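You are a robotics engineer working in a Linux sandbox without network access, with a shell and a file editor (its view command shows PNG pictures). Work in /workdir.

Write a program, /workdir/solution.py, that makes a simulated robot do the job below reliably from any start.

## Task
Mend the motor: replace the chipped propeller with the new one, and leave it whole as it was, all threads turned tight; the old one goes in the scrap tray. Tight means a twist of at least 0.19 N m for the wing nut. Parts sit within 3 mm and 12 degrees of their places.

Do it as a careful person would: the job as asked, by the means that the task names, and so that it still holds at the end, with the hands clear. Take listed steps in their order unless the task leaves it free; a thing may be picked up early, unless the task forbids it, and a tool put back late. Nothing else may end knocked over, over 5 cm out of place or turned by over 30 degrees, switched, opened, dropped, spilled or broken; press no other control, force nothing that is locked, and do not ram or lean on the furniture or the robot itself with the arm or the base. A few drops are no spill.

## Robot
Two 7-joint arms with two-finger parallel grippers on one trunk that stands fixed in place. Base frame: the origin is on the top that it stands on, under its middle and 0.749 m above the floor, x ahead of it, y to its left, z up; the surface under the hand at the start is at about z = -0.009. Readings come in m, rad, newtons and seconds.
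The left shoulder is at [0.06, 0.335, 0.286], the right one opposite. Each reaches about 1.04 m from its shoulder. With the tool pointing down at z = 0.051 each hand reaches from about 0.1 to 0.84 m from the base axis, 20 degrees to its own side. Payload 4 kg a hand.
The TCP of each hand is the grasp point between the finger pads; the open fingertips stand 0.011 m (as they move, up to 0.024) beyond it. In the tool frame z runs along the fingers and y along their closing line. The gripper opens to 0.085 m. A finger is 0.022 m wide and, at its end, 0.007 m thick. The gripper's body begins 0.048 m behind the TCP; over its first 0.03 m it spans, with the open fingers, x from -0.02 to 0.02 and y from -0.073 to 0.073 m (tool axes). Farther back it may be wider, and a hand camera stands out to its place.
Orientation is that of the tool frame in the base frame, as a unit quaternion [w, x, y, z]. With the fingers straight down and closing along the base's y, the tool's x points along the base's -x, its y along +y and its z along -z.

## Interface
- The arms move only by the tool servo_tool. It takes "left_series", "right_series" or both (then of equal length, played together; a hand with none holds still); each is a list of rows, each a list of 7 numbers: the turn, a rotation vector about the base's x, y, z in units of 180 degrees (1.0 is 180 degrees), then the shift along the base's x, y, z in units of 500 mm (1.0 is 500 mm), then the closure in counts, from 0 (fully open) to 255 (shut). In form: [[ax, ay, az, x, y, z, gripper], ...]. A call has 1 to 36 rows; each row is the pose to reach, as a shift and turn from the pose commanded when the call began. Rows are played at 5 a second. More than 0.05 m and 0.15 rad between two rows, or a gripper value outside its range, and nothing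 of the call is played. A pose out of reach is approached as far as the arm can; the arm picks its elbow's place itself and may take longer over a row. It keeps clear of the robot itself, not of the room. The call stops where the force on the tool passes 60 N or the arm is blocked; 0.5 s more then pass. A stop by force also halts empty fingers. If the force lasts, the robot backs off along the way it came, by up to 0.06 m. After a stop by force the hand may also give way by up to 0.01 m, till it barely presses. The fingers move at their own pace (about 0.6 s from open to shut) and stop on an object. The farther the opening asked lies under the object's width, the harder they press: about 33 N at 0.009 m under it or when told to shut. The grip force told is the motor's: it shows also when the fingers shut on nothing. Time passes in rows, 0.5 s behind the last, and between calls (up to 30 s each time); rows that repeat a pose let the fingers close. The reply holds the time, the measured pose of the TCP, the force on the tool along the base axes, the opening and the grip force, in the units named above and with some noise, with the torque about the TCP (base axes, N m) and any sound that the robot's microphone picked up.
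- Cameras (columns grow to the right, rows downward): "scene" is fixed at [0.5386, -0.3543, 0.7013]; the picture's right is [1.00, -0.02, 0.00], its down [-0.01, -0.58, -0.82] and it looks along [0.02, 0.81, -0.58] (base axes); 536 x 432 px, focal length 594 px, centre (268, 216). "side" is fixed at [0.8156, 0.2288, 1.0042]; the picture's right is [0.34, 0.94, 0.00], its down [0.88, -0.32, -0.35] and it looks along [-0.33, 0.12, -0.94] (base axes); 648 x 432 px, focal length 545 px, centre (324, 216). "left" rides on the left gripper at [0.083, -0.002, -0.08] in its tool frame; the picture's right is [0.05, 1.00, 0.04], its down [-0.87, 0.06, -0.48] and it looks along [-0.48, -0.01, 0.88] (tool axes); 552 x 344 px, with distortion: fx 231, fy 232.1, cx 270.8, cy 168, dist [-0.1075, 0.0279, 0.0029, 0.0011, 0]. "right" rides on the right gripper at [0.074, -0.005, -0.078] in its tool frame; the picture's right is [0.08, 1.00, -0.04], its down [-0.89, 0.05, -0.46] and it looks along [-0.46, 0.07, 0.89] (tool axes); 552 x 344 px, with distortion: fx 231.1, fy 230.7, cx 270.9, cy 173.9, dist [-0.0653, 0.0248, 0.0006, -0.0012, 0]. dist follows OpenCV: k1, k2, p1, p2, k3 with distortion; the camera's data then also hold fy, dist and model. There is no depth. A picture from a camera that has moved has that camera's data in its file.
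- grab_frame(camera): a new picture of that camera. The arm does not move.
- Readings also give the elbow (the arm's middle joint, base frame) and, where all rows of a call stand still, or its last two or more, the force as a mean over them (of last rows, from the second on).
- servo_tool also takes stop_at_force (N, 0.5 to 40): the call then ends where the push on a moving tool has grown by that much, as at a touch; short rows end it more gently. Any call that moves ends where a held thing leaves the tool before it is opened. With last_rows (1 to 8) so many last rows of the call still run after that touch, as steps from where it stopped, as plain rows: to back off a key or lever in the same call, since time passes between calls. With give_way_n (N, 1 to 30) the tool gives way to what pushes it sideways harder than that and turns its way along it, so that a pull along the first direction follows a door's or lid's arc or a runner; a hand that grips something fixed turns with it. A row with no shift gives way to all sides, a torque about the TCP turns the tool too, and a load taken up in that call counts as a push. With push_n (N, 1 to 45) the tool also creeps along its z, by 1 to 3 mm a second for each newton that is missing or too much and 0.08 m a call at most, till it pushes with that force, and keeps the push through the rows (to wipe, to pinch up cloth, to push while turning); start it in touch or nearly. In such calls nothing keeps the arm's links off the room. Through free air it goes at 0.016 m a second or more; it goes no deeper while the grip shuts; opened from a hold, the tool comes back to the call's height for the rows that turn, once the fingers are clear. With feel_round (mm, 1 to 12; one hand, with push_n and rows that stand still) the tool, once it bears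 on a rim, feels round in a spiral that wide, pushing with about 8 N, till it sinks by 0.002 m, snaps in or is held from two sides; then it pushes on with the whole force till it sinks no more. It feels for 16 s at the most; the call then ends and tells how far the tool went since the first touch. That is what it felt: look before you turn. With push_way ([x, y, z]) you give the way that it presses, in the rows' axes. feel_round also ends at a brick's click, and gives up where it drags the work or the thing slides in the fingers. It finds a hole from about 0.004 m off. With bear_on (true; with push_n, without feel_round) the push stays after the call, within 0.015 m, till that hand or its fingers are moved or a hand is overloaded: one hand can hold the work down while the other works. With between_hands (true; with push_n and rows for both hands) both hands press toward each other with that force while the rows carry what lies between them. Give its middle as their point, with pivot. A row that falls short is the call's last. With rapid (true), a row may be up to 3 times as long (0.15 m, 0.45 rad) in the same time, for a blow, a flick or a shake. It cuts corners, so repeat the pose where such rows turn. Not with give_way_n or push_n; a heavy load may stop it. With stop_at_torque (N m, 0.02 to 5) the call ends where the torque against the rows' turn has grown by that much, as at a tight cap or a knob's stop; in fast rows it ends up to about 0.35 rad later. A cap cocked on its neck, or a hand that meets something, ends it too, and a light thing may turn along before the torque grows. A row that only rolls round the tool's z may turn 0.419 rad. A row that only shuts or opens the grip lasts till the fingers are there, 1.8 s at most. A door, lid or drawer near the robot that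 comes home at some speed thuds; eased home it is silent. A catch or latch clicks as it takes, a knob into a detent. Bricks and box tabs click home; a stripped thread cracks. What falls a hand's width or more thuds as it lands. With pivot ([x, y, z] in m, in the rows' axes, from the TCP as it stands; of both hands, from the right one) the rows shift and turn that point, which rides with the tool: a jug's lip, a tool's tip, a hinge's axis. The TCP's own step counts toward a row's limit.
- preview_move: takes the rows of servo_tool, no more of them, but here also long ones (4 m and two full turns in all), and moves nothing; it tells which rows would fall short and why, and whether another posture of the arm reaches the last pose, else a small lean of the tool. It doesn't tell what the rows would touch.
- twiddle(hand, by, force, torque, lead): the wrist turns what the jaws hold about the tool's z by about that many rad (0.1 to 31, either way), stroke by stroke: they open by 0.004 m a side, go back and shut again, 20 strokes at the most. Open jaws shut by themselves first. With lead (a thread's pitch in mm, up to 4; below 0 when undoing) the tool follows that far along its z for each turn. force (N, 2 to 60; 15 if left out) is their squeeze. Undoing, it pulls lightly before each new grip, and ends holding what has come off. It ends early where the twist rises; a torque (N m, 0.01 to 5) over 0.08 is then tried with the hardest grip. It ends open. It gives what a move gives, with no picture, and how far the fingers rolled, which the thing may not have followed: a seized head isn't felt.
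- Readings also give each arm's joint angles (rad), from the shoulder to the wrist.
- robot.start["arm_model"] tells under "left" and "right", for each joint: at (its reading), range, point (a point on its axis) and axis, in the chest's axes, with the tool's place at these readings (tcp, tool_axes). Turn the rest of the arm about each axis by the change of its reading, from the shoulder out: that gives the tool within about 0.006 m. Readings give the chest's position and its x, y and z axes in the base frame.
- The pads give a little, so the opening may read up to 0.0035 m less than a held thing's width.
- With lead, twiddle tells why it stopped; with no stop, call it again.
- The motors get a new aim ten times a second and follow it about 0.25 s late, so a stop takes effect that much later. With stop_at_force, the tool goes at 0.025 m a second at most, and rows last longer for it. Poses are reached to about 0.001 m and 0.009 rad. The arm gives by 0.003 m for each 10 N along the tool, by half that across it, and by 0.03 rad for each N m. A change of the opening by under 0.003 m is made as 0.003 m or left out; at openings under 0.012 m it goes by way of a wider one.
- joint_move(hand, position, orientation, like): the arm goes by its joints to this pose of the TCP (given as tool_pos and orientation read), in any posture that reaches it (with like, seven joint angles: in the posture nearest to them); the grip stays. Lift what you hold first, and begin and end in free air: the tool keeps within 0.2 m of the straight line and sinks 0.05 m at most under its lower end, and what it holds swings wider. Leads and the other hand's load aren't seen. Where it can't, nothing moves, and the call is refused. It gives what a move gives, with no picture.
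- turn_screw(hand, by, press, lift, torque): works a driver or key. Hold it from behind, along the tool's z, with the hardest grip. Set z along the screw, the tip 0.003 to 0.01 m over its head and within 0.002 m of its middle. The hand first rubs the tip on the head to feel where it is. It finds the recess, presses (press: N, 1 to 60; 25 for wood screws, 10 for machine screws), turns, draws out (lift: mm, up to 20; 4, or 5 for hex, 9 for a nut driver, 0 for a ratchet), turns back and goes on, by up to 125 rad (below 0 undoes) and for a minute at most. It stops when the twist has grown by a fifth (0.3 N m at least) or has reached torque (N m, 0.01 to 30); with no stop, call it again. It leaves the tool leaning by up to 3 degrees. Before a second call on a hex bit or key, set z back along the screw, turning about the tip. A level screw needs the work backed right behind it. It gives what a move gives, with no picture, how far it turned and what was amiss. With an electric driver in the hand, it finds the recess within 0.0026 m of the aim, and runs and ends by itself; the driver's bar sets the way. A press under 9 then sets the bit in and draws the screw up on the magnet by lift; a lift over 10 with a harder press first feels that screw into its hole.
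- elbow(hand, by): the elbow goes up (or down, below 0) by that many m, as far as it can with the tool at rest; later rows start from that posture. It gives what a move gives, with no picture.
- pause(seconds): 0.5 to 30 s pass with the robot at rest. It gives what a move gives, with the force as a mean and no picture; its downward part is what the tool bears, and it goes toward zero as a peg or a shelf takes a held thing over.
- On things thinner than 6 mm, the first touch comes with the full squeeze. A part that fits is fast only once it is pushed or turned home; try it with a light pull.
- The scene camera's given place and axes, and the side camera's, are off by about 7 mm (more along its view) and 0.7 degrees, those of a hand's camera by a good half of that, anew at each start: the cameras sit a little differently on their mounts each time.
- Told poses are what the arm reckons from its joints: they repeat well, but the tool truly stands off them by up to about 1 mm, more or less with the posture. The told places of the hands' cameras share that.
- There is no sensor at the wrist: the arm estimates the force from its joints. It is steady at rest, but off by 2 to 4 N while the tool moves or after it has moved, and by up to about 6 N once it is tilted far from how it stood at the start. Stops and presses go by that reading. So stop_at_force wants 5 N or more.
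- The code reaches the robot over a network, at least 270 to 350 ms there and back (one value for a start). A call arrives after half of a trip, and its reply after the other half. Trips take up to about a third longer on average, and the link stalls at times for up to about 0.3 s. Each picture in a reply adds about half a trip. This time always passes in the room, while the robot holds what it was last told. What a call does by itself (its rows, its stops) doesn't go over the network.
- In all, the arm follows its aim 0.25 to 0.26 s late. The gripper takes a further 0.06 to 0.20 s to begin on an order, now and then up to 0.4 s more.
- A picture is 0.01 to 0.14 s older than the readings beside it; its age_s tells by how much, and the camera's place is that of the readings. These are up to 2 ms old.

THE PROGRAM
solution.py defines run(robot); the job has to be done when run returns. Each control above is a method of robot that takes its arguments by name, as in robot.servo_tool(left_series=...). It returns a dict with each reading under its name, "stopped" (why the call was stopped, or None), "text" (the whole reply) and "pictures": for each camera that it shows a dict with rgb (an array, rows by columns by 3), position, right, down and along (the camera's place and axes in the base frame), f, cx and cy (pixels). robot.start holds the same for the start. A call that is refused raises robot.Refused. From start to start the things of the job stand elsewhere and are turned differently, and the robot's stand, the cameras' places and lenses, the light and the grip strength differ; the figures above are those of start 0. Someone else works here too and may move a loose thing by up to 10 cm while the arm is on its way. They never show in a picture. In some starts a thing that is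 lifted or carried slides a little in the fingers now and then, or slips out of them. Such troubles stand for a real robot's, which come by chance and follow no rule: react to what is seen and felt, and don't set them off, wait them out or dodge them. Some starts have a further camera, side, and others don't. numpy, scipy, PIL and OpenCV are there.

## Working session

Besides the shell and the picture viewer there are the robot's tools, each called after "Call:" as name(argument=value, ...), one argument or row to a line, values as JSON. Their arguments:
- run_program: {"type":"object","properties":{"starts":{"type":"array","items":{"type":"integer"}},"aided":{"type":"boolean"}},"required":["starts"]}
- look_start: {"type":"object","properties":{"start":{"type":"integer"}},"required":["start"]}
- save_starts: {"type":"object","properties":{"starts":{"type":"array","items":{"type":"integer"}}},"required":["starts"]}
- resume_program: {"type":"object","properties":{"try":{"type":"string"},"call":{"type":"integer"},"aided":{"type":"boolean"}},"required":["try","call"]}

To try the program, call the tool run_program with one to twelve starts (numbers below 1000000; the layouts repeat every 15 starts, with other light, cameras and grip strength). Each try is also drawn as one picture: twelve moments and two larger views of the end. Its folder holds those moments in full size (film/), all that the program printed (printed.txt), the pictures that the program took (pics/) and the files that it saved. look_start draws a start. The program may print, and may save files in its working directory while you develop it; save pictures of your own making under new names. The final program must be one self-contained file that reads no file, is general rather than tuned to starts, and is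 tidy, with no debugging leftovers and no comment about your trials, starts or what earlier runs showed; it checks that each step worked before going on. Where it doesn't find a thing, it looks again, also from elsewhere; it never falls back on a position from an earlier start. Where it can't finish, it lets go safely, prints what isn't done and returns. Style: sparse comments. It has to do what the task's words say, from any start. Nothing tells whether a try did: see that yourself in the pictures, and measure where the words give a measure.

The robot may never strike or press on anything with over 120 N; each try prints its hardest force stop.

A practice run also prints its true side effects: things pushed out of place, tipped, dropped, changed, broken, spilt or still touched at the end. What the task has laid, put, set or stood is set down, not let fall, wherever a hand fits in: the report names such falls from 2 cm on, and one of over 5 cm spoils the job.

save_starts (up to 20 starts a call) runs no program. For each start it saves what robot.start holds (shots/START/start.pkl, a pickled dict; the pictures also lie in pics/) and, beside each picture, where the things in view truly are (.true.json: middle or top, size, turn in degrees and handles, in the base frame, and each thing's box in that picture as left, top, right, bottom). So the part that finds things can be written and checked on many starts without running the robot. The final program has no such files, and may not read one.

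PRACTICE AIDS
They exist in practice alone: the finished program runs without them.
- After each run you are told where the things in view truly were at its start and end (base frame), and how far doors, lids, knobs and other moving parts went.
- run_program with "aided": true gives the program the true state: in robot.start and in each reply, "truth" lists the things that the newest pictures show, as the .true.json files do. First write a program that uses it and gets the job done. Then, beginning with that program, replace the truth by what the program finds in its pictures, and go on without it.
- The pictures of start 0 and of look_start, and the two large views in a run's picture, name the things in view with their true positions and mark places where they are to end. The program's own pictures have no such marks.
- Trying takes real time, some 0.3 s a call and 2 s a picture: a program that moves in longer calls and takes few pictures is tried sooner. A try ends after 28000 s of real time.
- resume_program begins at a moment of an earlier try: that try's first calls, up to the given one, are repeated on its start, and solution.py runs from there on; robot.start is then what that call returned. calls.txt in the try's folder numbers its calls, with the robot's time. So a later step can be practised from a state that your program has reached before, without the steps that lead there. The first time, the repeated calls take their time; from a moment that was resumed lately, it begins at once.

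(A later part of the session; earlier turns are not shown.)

View /tmp/m.png

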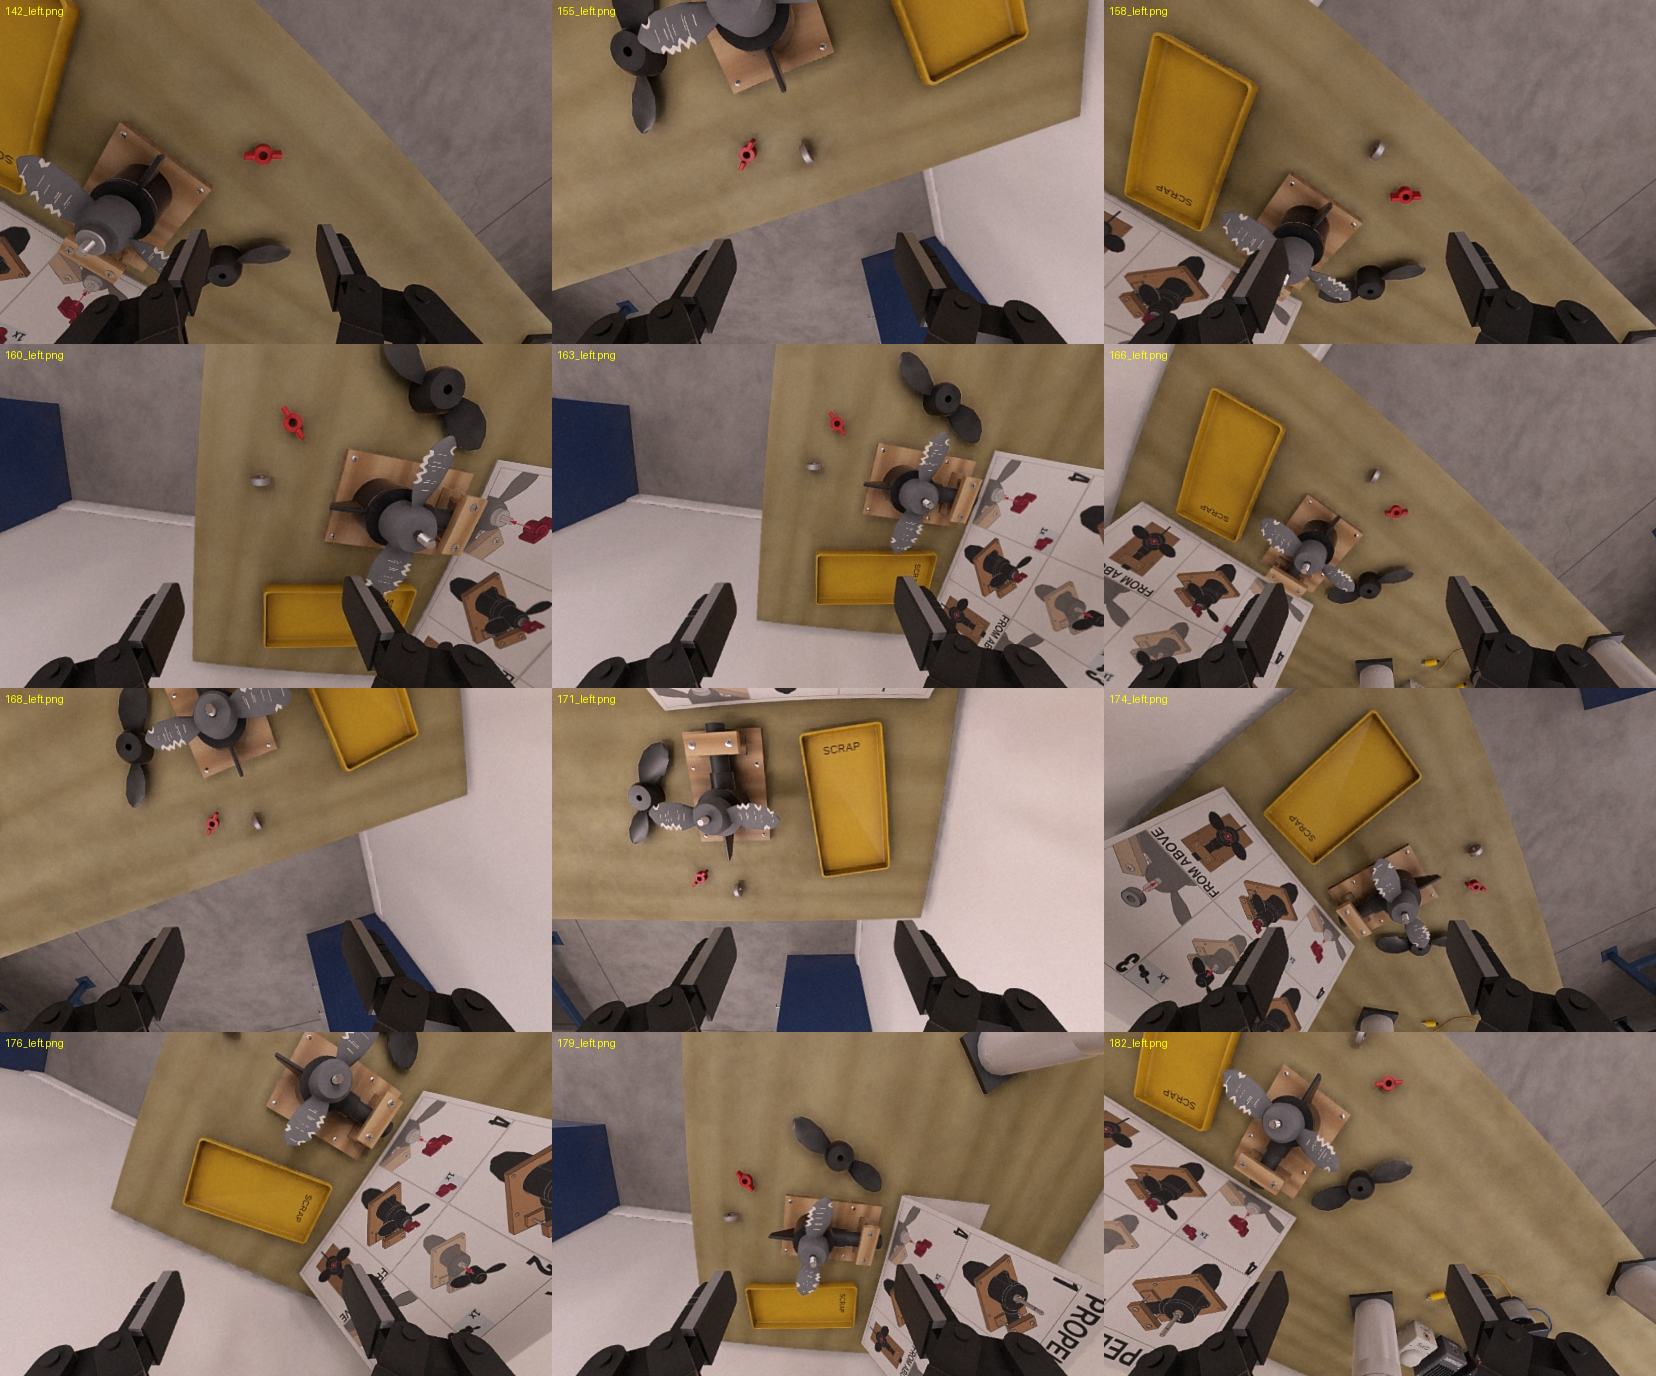

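```bash
cd /workdir && sed -n 1,520p solution.py
```

```text
"""Replace the chipped propeller: nut and washer off, propellers changed, washer and nut back on."""
from collections import namedtuple
from contextlib import suppress

import cv2
import numpy as np
from scipy import ndimage
from scipy.optimize import least_squares
from scipy.spatial.transform import Rotation

PI = np.pi
UP = np.array([0.0, 0.0, 1.0])
DOWN = np.diag([-1.0, 1.0, -1.0])


class Failed(Exception):
    """A step that cannot be finished."""


class Lost(Failed):
    """A part is not in the fingers, or not where it was taken to be."""

    def __str__(self):
        return "a part has got away"


def turn(vector):
    return Rotation.from_rotvec(vector).as_matrix()


def turn_vector(matrix):
    return Rotation.from_matrix(matrix).as_rotvec()


def rz(angle):
    return turn([0, 0, angle])


def wrap(angle, period=2 * PI):
    return (angle + period / 2) % period - period / 2


def at(xy, z):
    return np.array([xy[0], xy[1], z], float)


def heading(angle):
    return np.array([np.cos(angle), np.sin(angle), 0.0])


def bearing(vector):
    return np.arctan2(vector[1], vector[0])


def span(a, b):
    return np.hypot(a[0] - b[0], a[1] - b[1])


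def swing(a, b):
    """The shortest turn that takes the unit vector a to b."""
    axis = np.cross(a, b)
    size = np.linalg.norm(axis)
    return turn(axis / max(size, 1e-12) * np.arctan2(size, np.dot(a, b)))


def split(R):
    """A tool orientation as a yaw and the lean that follows it."""
    lean = swing(-UP, R[:, 2])
    return bearing((lean.T @ R @ DOWN)[:, 0]), turn_vector(lean)


def tool(yaw, lean=0.0):
    """Fingers down, leaning about their closing line; the wrist moves toward heading(yaw)."""
    return rz(yaw) @ turn([0, lean, 0]) @ DOWN


class View:
    """A picture with its camera; fix is the shift and turn of the camera on its mount."""

    def __init__(self, picture, fix=np.zeros(6), fingers=()):
        self.rgb = cv2.GaussianBlur(picture["rgb"].astype(np.float32), (0, 0), 0.6)
        self.size = np.array(self.rgb.shape[1::-1])
        self.focal = np.array([picture["f"], picture.get("fy", picture["f"])])
        self.centre = np.array([picture["cx"], picture["cy"]]) - 0.5
        self.dist = np.array(picture.get("dist", np.zeros(5)), float)
        axes = np.column_stack([picture["right"], picture["down"], picture["along"]])
        self.told = np.array(picture["position"], float), Rotation.from_matrix(axes).as_matrix()
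        self.fingers = fingers
        self.correct(fix)

    def correct(self, fix):
        self.eye = self.told[0] + self.told[1] @ fix[:3]
        self.axes = self.told[1] @ turn(fix[3:])

    def project(self, points):
        local = (np.asarray(points) - self.eye) @ self.axes
        x, y = np.moveaxis(local[..., :2] / np.maximum(local[..., 2:], 1e-3), -1, 0)
        k1, k2, p1, p2, k3 = self.dist
        r2 = np.minimum(x * x + y * y, 3.5)
        radial = 1 + r2 * (k1 + r2 * (k2 + r2 * k3))
        near = r2 < 3.5
        u = x * radial + near * (2 * p1 * x * y + p2 * (r2 + 2 * x * x))
        v = y * radial + near * (2 * p2 * x * y + p1 * (r2 + 2 * y * y))
        return np.stack([u, v], -1) * self.focal + self.centre

    def ray(self, pixel):
        flat = ((np.asarray(pixel, float) - self.centre) / self.focal).reshape(1, 1, 2)
        flat = cv2.undistortPointsIter(flat, np.eye(3), self.dist, None, None, (cv2.TERM_CRITERIA_COUNT, 30, 0))
        ray = self.axes @ np.append(flat.ravel(), 1.0)
        return ray / np.linalg.norm(ray)

    def on_level(self, pixel, z):
        ray = self.ray(pixel)
        return self.eye + ray * (z - self.eye[2]) / min(ray[2], -1e-3)

    def sample(self, pixels, image=None):
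        image = self.rgb if image is None else image
        grid = np.clip(pixels, -9, 9999).astype(np.float32).reshape(len(pixels), -1, 2)
        values = cv2.remap(image, grid, None, cv2.INTER_LINEAR, borderMode=cv2.BORDER_REPLICATE)
        return values.reshape(pixels.shape[:-1] + image.shape[2:])

    def clear(self):
        """The pixels that the hand's own fingers do not cover."""
        mask = np.zeros(self.rgb.shape[:2], np.float32)
        mask[3:-3, 3:-3] = 1
        for corners in self.fingers:
            pixels = np.clip(self.project(corners), -3000, 3000)
            cv2.fillConvexPoly(mask, cv2.convexHull(np.round(pixels).astype(np.int32)), 0)
        return mask

    def sees(self, pixels):
        return self.sample(pixels, self.clear()) > 0.99

    def plan(self, centre, half, cell):
        """The picture redrawn on a level grid (rows along x), with where it is valid and the grid."""
        steps = np.arange(-round(half / cell), round(half / cell) + 1) * cell
        grid = centre + np.stack(np.broadcast_arrays(steps[:, None], steps[None, :], 0.0), -1)
        pixels = self.project(grid)
        return self.sample(pixels), self.sees(pixels), grid


def redness(rgb):
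    return np.log((rgb[..., 0] + 12) / (np.maximum(rgb[..., 1], 0.8 * rgb[..., 2]) + 12))


def yellowness(rgb):
    return np.log((rgb[..., 1] + 12) / (rgb[..., 2] + 12))


def ring(radius, z, count=40):
    angles = np.arange(count) * 2 * PI / count
    return np.column_stack([radius * np.cos(angles), radius * np.sin(angles), np.full(count, z)])


def box(xs, ys, zs):
    return np.array([[x, y, z] for x in xs for y in ys for z in zs], float)


def bevelled(xs, ys, zs, bevel):
    inner = [(low + bevel, high - bevel) for low, high in (xs, ys, zs)]
    return np.vstack([box(xs, inner[1], inner[2]), box(inner[0], ys, inner[2]), box(inner[0], inner[1], zs)])


class Shape:
    """A part as convex pieces and as rims (points, facing) seen from one side, about its middle."""

    def __init__(self, pieces, rims=(), tint=None):
        self.points = np.vstack([*pieces, *(points for points, _ in rims)])
        self.height = np.ptp(self.points[:, 2])
        self.points[:, 2] -= self.height / 2
        groups = np.split(np.arange(len(self.points)),
                          np.cumsum([len(p) for p in pieces] + [len(p) for p, _ in rims])[:-1])
        self.pieces = groups[:len(pieces)]
        self.rims = list(zip(groups[len(pieces):], (facing for _, facing in rims)))
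        self.tint = tint

    def hulls(self, view, p, R):
        pixels = view.project(p + self.points @ R.T)
        return pixels, [piece[cv2.convexHull(pixels[piece].astype(np.float32), returnPoints=False).ravel()]
                        for piece in self.pieces]

    def outline(self, view, p, R, spacing=1.5):
        """Points on the visible edges, their normals in the picture, and which of them bound the part."""
        pixels, hulls = self.hulls(view, p, R)
        toward = (view.eye - p) @ R[:, 2] / np.linalg.norm(view.eye - p)
        loops = hulls + [rim for rim, facing in self.rims if facing * toward > 0.3]
        sides = [pixels[np.roll(loop, -1)] - pixels[loop] for loop in loops]
        normals = [side[:, ::-1] * [1, -1] / (np.linalg.norm(side, axis=1)[:, None] + 1e-9) for side in sides]
        samples = []
        for k, loop in enumerate(loops):
            along = np.append(0, np.cumsum(np.linalg.norm(sides[k], axis=1)))
            count = int(np.clip(along[-1] / spacing, 12, 150))
            place = np.interp((np.arange(count) + 0.5) / count * along[-1], along, np.arange(len(along)))
            edge = np.minimum(place.astype(int), len(loop) - 1)
            part = (place - edge)[:, None]
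            spot = pixels[loop[edge]] + part * sides[k][edge]
            points = (1 - part) * self.points[loop[edge]] + part * self.points[np.roll(loop, -1)[edge]]
            keep = np.ones(count, bool)
            for other in range(len(hulls)) if k < len(hulls) else ():
                if other != k:
                    beyond = spot @ normals[other].T - np.sum(pixels[hulls[other]] * normals[other], 1)
                    keep &= beyond.max(1) > 1.0
            samples.append((points[keep], normals[k][edge][keep], np.full(keep.sum(), k < len(hulls))))
        return [np.concatenate(column) for column in zip(*samples)]


class Edges:
    """The picture's edges that lie within reach pixels of a shape's outline."""

    def __init__(self, view, shape, p, R, reach):
        points, normals, outer = shape.outline(view, p, R)
        pixels = view.project(p + points @ R.T)
        offsets = np.arange(-reach - 1, reach + 1.01, 0.5)
        colours = view.sample(pixels[:, None] + offsets[:, None] * normals[:, None])
        slope = np.linalg.norm(colours[:, 2:] - colours[:, :-2], axis=2)
        if shape.tint:
            tint = shape.tint(colours)
            fall = ndimage.maximum_filter1d(tint[:, :-2] - tint[:, 2:], 5, axis=1)
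            slope *= np.where(outer[:, None], np.clip(fall / 0.06, 0.02, 1), 1)
        offsets = offsets[2:-2]
        before, here, after = slope[:, :-2], slope[:, 1:-1], slope[:, 2:]
        peaks = here * ((here >= before) & (here > after))
        best = np.argmax(np.sqrt(peaks) * np.exp(-0.5 * (offsets / reach) ** 2), axis=1)
        pick = np.arange(len(best)), best
        shift = 0.25 * (after - before)[pick] / np.maximum((2 * here - before - after)[pick], 1e-6)
        contrast = peaks[pick] / (0.08 * colours.mean((1, 2)) + 3)
        self.view, self.points, self.normals, self.outer = view, points, normals, outer
        self.seen = view.sees(pixels)
        self.pixels = pixels + (offsets[best] + np.clip(shift, -0.3, 0.3))[:, None] * normals
        self.weight = self.seen * contrast ** 2 / (1 + contrast ** 2)

    def gaps(self, p, R):
        return np.sum((self.view.project(p + self.points @ R.T) - self.pixels) * self.normals, 1)

    def errors(self, p, R, scale):
        gaps = self.gaps(p, R)
        return gaps * np.sqrt(self.weight / (1 + (gaps / scale) ** 2))

    def score(self, p, R):
        """The share of the outline in view that lies on a clear edge."""
        return np.sum(self.weight * np.exp(-0.5 * (self.gaps(p, R) / 0.7) ** 2)) / max(
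            self.seen.sum(), 0.5 * len(self.seen))


def tip_length(width):
    """How far the fingertips stand beyond the TCP at an opening."""
    return np.sqrt(0.0571 ** 2 - (width / 2 - 0.0058) ** 2) - 0.0332


def tip_droop(R, width):
    """How far the fingertips' lowest corner lies under their middle."""
    return np.abs(R[2, :2]) @ [0.011, width / 2 + 0.007]


def finger_boxes(p, R, width):
    half, tip = width / 2, tip_length(width)
    boxes = [box((-0.022, 0.022), (-0.08, 0.08), (-0.075, -0.045))]
    for side in (-1, 1):
        boxes.append(box((-0.0125, 0.0125), (side * (half - 0.001), side * (half + 0.009)), (-0.03, tip + 0.0015)))
        boxes.append(np.vstack([box((-0.015, 0.015), (side * (half + 0.004), side * (half + 0.018)), (tip - 0.015,)),
                                box((-0.022, 0.022), (side * (half - 0.002), side * (half + 0.035)), (tip - 0.04,)),
                                box((-0.022, 0.022), (0, side * 0.08), (-0.06,))]))
    return [p + corners @ R.T for corners in boxes]


def millimetres(*pieces):
    return [np.vstack(piece) / 1000 for piece in pieces]


WING = bevelled((9.3, 21.8), (-2.9, 2.9), (3.3, 21), 1.25)
BOSS = [ring(10.4, 0), ring(10.8, 0.4), ring(10.8, 14.7), ring(10.4, 15.1)]
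BLADE = np.array([(22, -10.1, 9.5), (49.6, -20.9, 10.8), (75.2, -23.4, 13.3), (90.5, -19.4, 14.7),
                  (98.6, -10.6, 17.5), (97.5, -4.6, 17.8), (89.7, 6, 19.5), (76.1, 14.8, 20.9),
                  (59.8, 18, 22.5), (46.3, 18.3, 23.1), (22.2, 10.9, 24.2)])
HUB = [ring(26, 0), ring(26, 25.3), ring(21, 34)]
SLOT = box((-0.025, 0.025), (-0.0025, 0.0025), (0,))[[0, 1, 3, 2]]
OPPOSITE = [-1, -1, 1]
NUT = Shape(millimetres(BOSS, WING, WING * OPPOSITE), [(ring(0.0052, 0.0151), 1), (ring(0.0052, 0), -1)], redness)
PROPELLER = Shape(millimetres(HUB, BLADE, BLADE * OPPOSITE),
                  [(ring(0.0051, 0.034), 1), (ring(0.021, 0.034), 1), (ring(0.0255, 0), -1), (SLOT, -1)])
WASHER = Shape(millimetres([ring(13, 0), ring(14, 1), ring(14, 8), ring(13, 9)]),
               [(ring(0.0052, 0.009), 1), (ring(0.0139, 0.008), 1), (ring(0.0052, 0), -1), (ring(0.0139, 0.001), -1)])
TRAY = Shape([np.vstack([box((-0.065, 0.065), (-0.125, 0.125), (0.019, 0.022)),
                         box((-0.062, 0.062), (-0.122, 0.122), (0,))])], tint=yellowness)

# Heights over the bench of the propeller's seat, the washer's, the nut's and the shaft's end.
PROPELLER_SEAT, WASHER_SEAT, NUT_SEAT, SHAFT_END = 0.070, 0.104, 0.113, 0.125
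PITCH = 0.0015
CELL = 0.005

Pose = namedtuple("Pose", "p R score", defaults=[0.0])
LEVEL = np.array([0.01, 0.01, 1e-5, 1e-5, 1e-5, 0.2])
ON_SHAFT = np.array([0.0003, 0.0003, 0.004, 1e-5, 1e-5, 0.2])
SLID = np.array([0.00015, 0.00015, 0.004, 1e-5, 1e-5, 0.2])
IN_HAND = np.array([0.003, 0.0005, 0.002, 0.01, 0.1, 0.1])
LEANING = np.array([0.01, 0.01, 0.0001, 0.2, 0.2, 0.2])
LOOSE = np.array([0.01, 0.01, 0.005, 0.2, 0.2, 0.2])


def turns_of(count, tips=(0,)):
    """Turns spread over half a circle, each after each tipping about x."""
    return [rz(k * PI / count) @ turn([tip, 0, 0]) for tip in tips for k in range(count)]


def tilt_of(pose):
    return np.arccos(np.clip(pose.R[2, 2], -1, 1))


def is_flat(pose):
    return abs(pose.R[2, 2]) > 0.9999


def yaw_of(pose):
    return bearing(pose.R[:, 0])


def fit(shape, views, guess, slack, reaches=(6, 4, 2.5, 2), frame=np.eye(3)):
    """Lay a shape's outline on the pictures' edges; slack is the doubt in its shift and turn along frame."""
    def pose(x):
        x = x * slack
        return guess.p + frame @ x[:3], turn(frame @ x[3:]) @ guess.R

    def errors(x):
        p, R = pose(x)
        return np.concatenate([e.errors(p, R, reach / 2) for e in edges] + [x])

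    x = np.zeros(6)
    for reach in reaches:
        edges = [Edges(view, shape, *pose(x), reach) for view in views]
        x = least_squares(errors, x, max_nfev=4).x
    showing = max(sum(min(1, 2 * e.seen.mean()) for e in edges), np.ceil(0.6 * len(views)))
    return Pose(*pose(x), sum(e.score(*pose(x)) for e in edges) / showing)


def best_fit(shape, views, guesses, slack, frame=np.eye(3)):
    rough = sorted((fit(shape, views, guess, slack, (6, 3), frame) for guess in guesses), key=lambda f: -f.score)
    fine = [fit(shape, views, guess, slack, (4, 2.5, 2, 2), frame) for guess in rough[:3]]
    return max(fine, key=lambda f: f.score, default=Pose(np.zeros(3), np.eye(3)))


def red_spots(view, z):
    """Red patches of about the nut's size, as (pixel, point on the level z)."""
    red, spots = redness(view.rgb) * view.clear(), []
    for level in (0.45, 0.6, 0.8):
        mask = cv2.morphologyEx((red > level).astype(np.uint8), cv2.MORPH_CLOSE, np.ones((3, 3), np.uint8))
        _, labels, stats, centres = cv2.connectedComponentsWithStats(mask)
        for k in np.flatnonzero(stats[1:, cv2.CC_STAT_AREA] > 12) + 1:
            p = view.on_level(centres[k], z)
            depth = (p - view.eye) @ view.axes[:, 2]
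            area = stats[k, cv2.CC_STAT_AREA] * depth ** 3 / np.linalg.norm(p - view.eye) / np.prod(view.focal)
            if 1.2e-4 < area < 1.5e-3 and all(span(p, other) > 0.025 for _, other in spots):
                if np.percentile(red[labels == k], 75) > level + 0.1:
                    spots.append((centres[k], p))
    return spots


def motor_places(views):
    """Where a red patch stands on something dark, the likeliest first."""
    z = NUT_SEAT + 0.005
    body = np.vstack([ring(0.022, -0.04, 12), ring(0.03, -0.07, 12)])
    spots = []
    for k, view in enumerate(views):
        bright = np.percentile(view.rgb.max(2), 75)
        for _, p in red_spots(view, z):
            colours = view.sample(view.project(p + body))
            dark = np.mean((colours.max(1) < 0.7 * bright) & (redness(colours) < 0.3))
            if dark > 0.4 and np.hypot(*p[:2]) < 1.2:
                spots.append((k, p, dark))
    places = []
    for _, p, _ in spots:
        near = {k: (q, dark) for k, q, dark in spots if span(p, q) < 0.04}
        places.append((sum(dark ** 2 for _, dark in near.values()), np.mean([q for q, _ in near.values()], 0)))
    places = [p for _, p in sorted(places, key=lambda place: -place[0])]
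    return [p for k, p in enumerate(places) if all(span(p, q) > 0.04 for q in places[:k])]


def motor_in(view, near):
    """The poses of the nut and of the propeller under it, if the picture shows them close to a point."""
    for _, p in sorted(red_spots(view, near[2]), key=lambda spot: span(spot[1], near)):
        if span(p, near) < 0.06:
            nut = best_fit(NUT, [view], [Pose(p, R) for R in turns_of(6)], LEVEL)
            under = nut.p - 0.0375 * UP
            propeller = best_fit(PROPELLER, [view], [Pose(under, R) for R in turns_of(20)], ON_SHAFT)
            if nut.score > 0.35 and propeller.score > 0.25:
                return nut, propeller
    return None


def calibrate(views, nut, z_doubt, fix=None):
    """The hand camera's error on its mount and the nut's pose, from pictures of the nut from all round."""
    doubt = np.array([0.02, 0.02, z_doubt, 0.3, 0.004, 0.004, 0.006, 0.007, 0.007, 0.007])
    first = np.r_[nut.p, yaw_of(nut), np.zeros(6)]

    def apply(x):
        values = first + x * doubt
        for view in views:
            view.correct(values[4:])
        return values[:3], rz(values[3])

    def spot_errors(x):
        p, _ = apply(x)
        return np.concatenate([view.project(p) - pixel for view, pixel in spots] + [x])

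    def edge_errors(x):
        p, R = apply(x)
        return np.concatenate([e.errors(p, R, reach / 2) for e in edges] + [x])

    if fix is None:
        spots = [(view, pixel) for view in views for pixel, p in red_spots(view, nut.p[2]) if span(p, nut.p) < 0.04]
        x = least_squares(spot_errors, np.zeros(10), loss="soft_l1", f_scale=2).x
    else:
        x = np.r_[np.zeros(4), fix] / doubt
    for reach in (6, 4, 3, 2, 2):
        p, R = apply(x)
        edges = [Edges(view, NUT, p, R, reach) for view in views]
        x = least_squares(edge_errors, x, max_nfev=8).x
    p, R = apply(x)
    return (x * doubt)[4:], Pose(p, R, np.mean([e.score(p, R) for e in edges]))


def outline_peaks(shape, view, centre, half, cell, turns, count=4):
    """Places on a level where the picture's edges run like the shape's outline in one of the given turns."""
    image, valid, grid = view.plan(centre, half, cell)
    image = cv2.GaussianBlur(image, (0, 0), 1.2)
    gx, gy = np.gradient(image, axis=(0, 1))
    total = np.sum(gx * gx + gy * gy, 2) + (0.03 * image.mean(2) + 1) ** 2
    field = np.dstack([np.sum(gx * gx - gy * gy, 2), np.sum(2 * gx * gy, 2)]) * (valid / total)[..., None]
    radius = int(np.linalg.norm(shape.points, axis=1).max() / cell) + 3
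    field = np.pad(field, ((radius, radius), (radius, radius), (0, 0))).astype(np.float32)
    far = 200 * (view.eye - centre)
    cy, cx = radius + 0.5 + far[:2] / cell
    above = View({"rgb": np.zeros((1, 1, 3)), "position": far, "right": [0, 1, 0], "down": [1, 0, 0],
                  "along": -UP, "f": far[2] / cell, "cx": cx, "cy": cy})
    scores = []
    for R in turns:
        points, normals, _ = shape.outline(above, np.zeros(3), R, 1.0)
        columns, rows = np.round(above.project(points @ R.T)).clip(0, 2 * radius).astype(int).T
        ny, nx = normals.T
        pattern = np.zeros((2 * radius + 1, 2 * radius + 1, 2), np.float32)
        np.add.at(pattern, (rows, columns), np.column_stack([nx * nx - ny * ny, 2 * nx * ny]) / len(points))
        scores.append(cv2.matchTemplate(field, pattern, cv2.TM_CCORR))
    score, which = np.max(scores, 0), np.argmax(scores, 0)
    peaks = np.argwhere((score == ndimage.maximum_filter(score, radius // 2 | 1)) & (score > 0.12))
    peaks = sorted(map(tuple, peaks), key=lambda peak: -score[peak])[:count]
    return [Pose(grid[peak], turns[which[peak]], score[peak]) for peak in peaks]


def is_grey(shape, view, pose):
    colour = np.median(view.sample(view.project(pose.p + 0.75 * shape.points @ pose.R.T)), 0)
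    return np.ptp(colour) < 0.42 * (colour.max() + 12)


def sightings(shape, view, z):
    """Rough poses in which a picture may show a part whose middle is at about the height z."""
    centre, half = at(view.eye, z), 1.15 * (view.eye[2] - z)
    if shape is NUT:
        turns = turns_of(6, [0, PI / 2, -PI / 2, 2.5, -2.5])
        return [Pose(p, R) for _, p in red_spots(view, z) for R in turns]
    if shape is WASHER:
        return [pose for turns, count in (([np.eye(3)], 6), (turns_of(8, [PI / 2]), 6))
                for pose in outline_peaks(shape, view, centre, half, 0.0015, turns, count)
                if is_grey(shape, view, pose)]
    faces, sides = [0, PI], [-PI / 2, PI / 2]
    return [pose for rough, fine in ((faces, faces + sides), (sides, sides))
            for peak in outline_peaks(shape, view, centre, half, 0.003, turns_of(24, rough), 3)
            for tip in fine for pose in outline_peaks(shape, view, peak.p, 0.12, 0.003, turns_of(36, [tip]), 1)]


def footprint(grid, pose, half_x, half_y):
    local = (grid - pose.p) @ rz(yaw_of(pose))
    return (np.abs(local[..., 0]) < half_x) & (np.abs(local[..., 1]) < half_y)


def depth_in(mask):
    """How far each cell of a plan lies inside a mask; below zero outside it."""
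    return CELL * (ndimage.distance_transform_edt(mask) - ndimage.distance_transform_edt(~mask))


def bare_bench(image, sample):
    """The cells of a plan that are smooth and coloured like most of the sample's cells."""
    logs = np.log(cv2.GaussianBlur(image, (0, 0), 0.8) + 12)
    slope = np.linalg.norm(np.concatenate(np.gradient(logs, axis=(0, 1)), 2), axis=2)
    usual = np.median(logs[sample], 0)
    light = np.mean(logs - usual, 2)
    hue = np.linalg.norm(logs - usual - light[..., None], axis=2)
    return (hue < 0.08 + 0.35 * np.std(usual)) & (np.abs(light) < 0.5) & (slope < 0.12)


class Arm:
    """One arm, moved in absolute poses."""

    def __init__(self, robot, side):
        self.robot, self.side, self.reply = robot, side, robot.start
        model = robot.start["arm_model"][side]
        joints = np.array(model["point"])
        self.shoulder = at(joints[0], joints[1][2]) + robot.start["chest position"]
        self.links = upper, fore = np.linalg.norm(joints[[3, 5]] - joints[[1, 3]], axis=1)
        self.hand = np.linalg.norm(model["tcp"] - joints[5])
        self.nearest = np.sqrt(upper ** 2 + fore ** 2 + 2 * upper * fore * np.cos(model["range"][3][1]))
        self.most_bend = model["range"][5][1]
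        self.sense = np.sign(model["axis"][0][2])
        self.aim = self.p, self.R
        self.width = self.opening

    def read(self, name):
        return np.array(self.reply[f"{self.side}_{name}"], float)

    @property
    def p(self):
        return self.read("tool_pos")

    @property
    def R(self):
        return Rotation.from_quat(np.roll(self.read("orientation"), -1)).as_matrix()

    @property
    def opening(self):
        return float(self.read("opening"))

    @property
```

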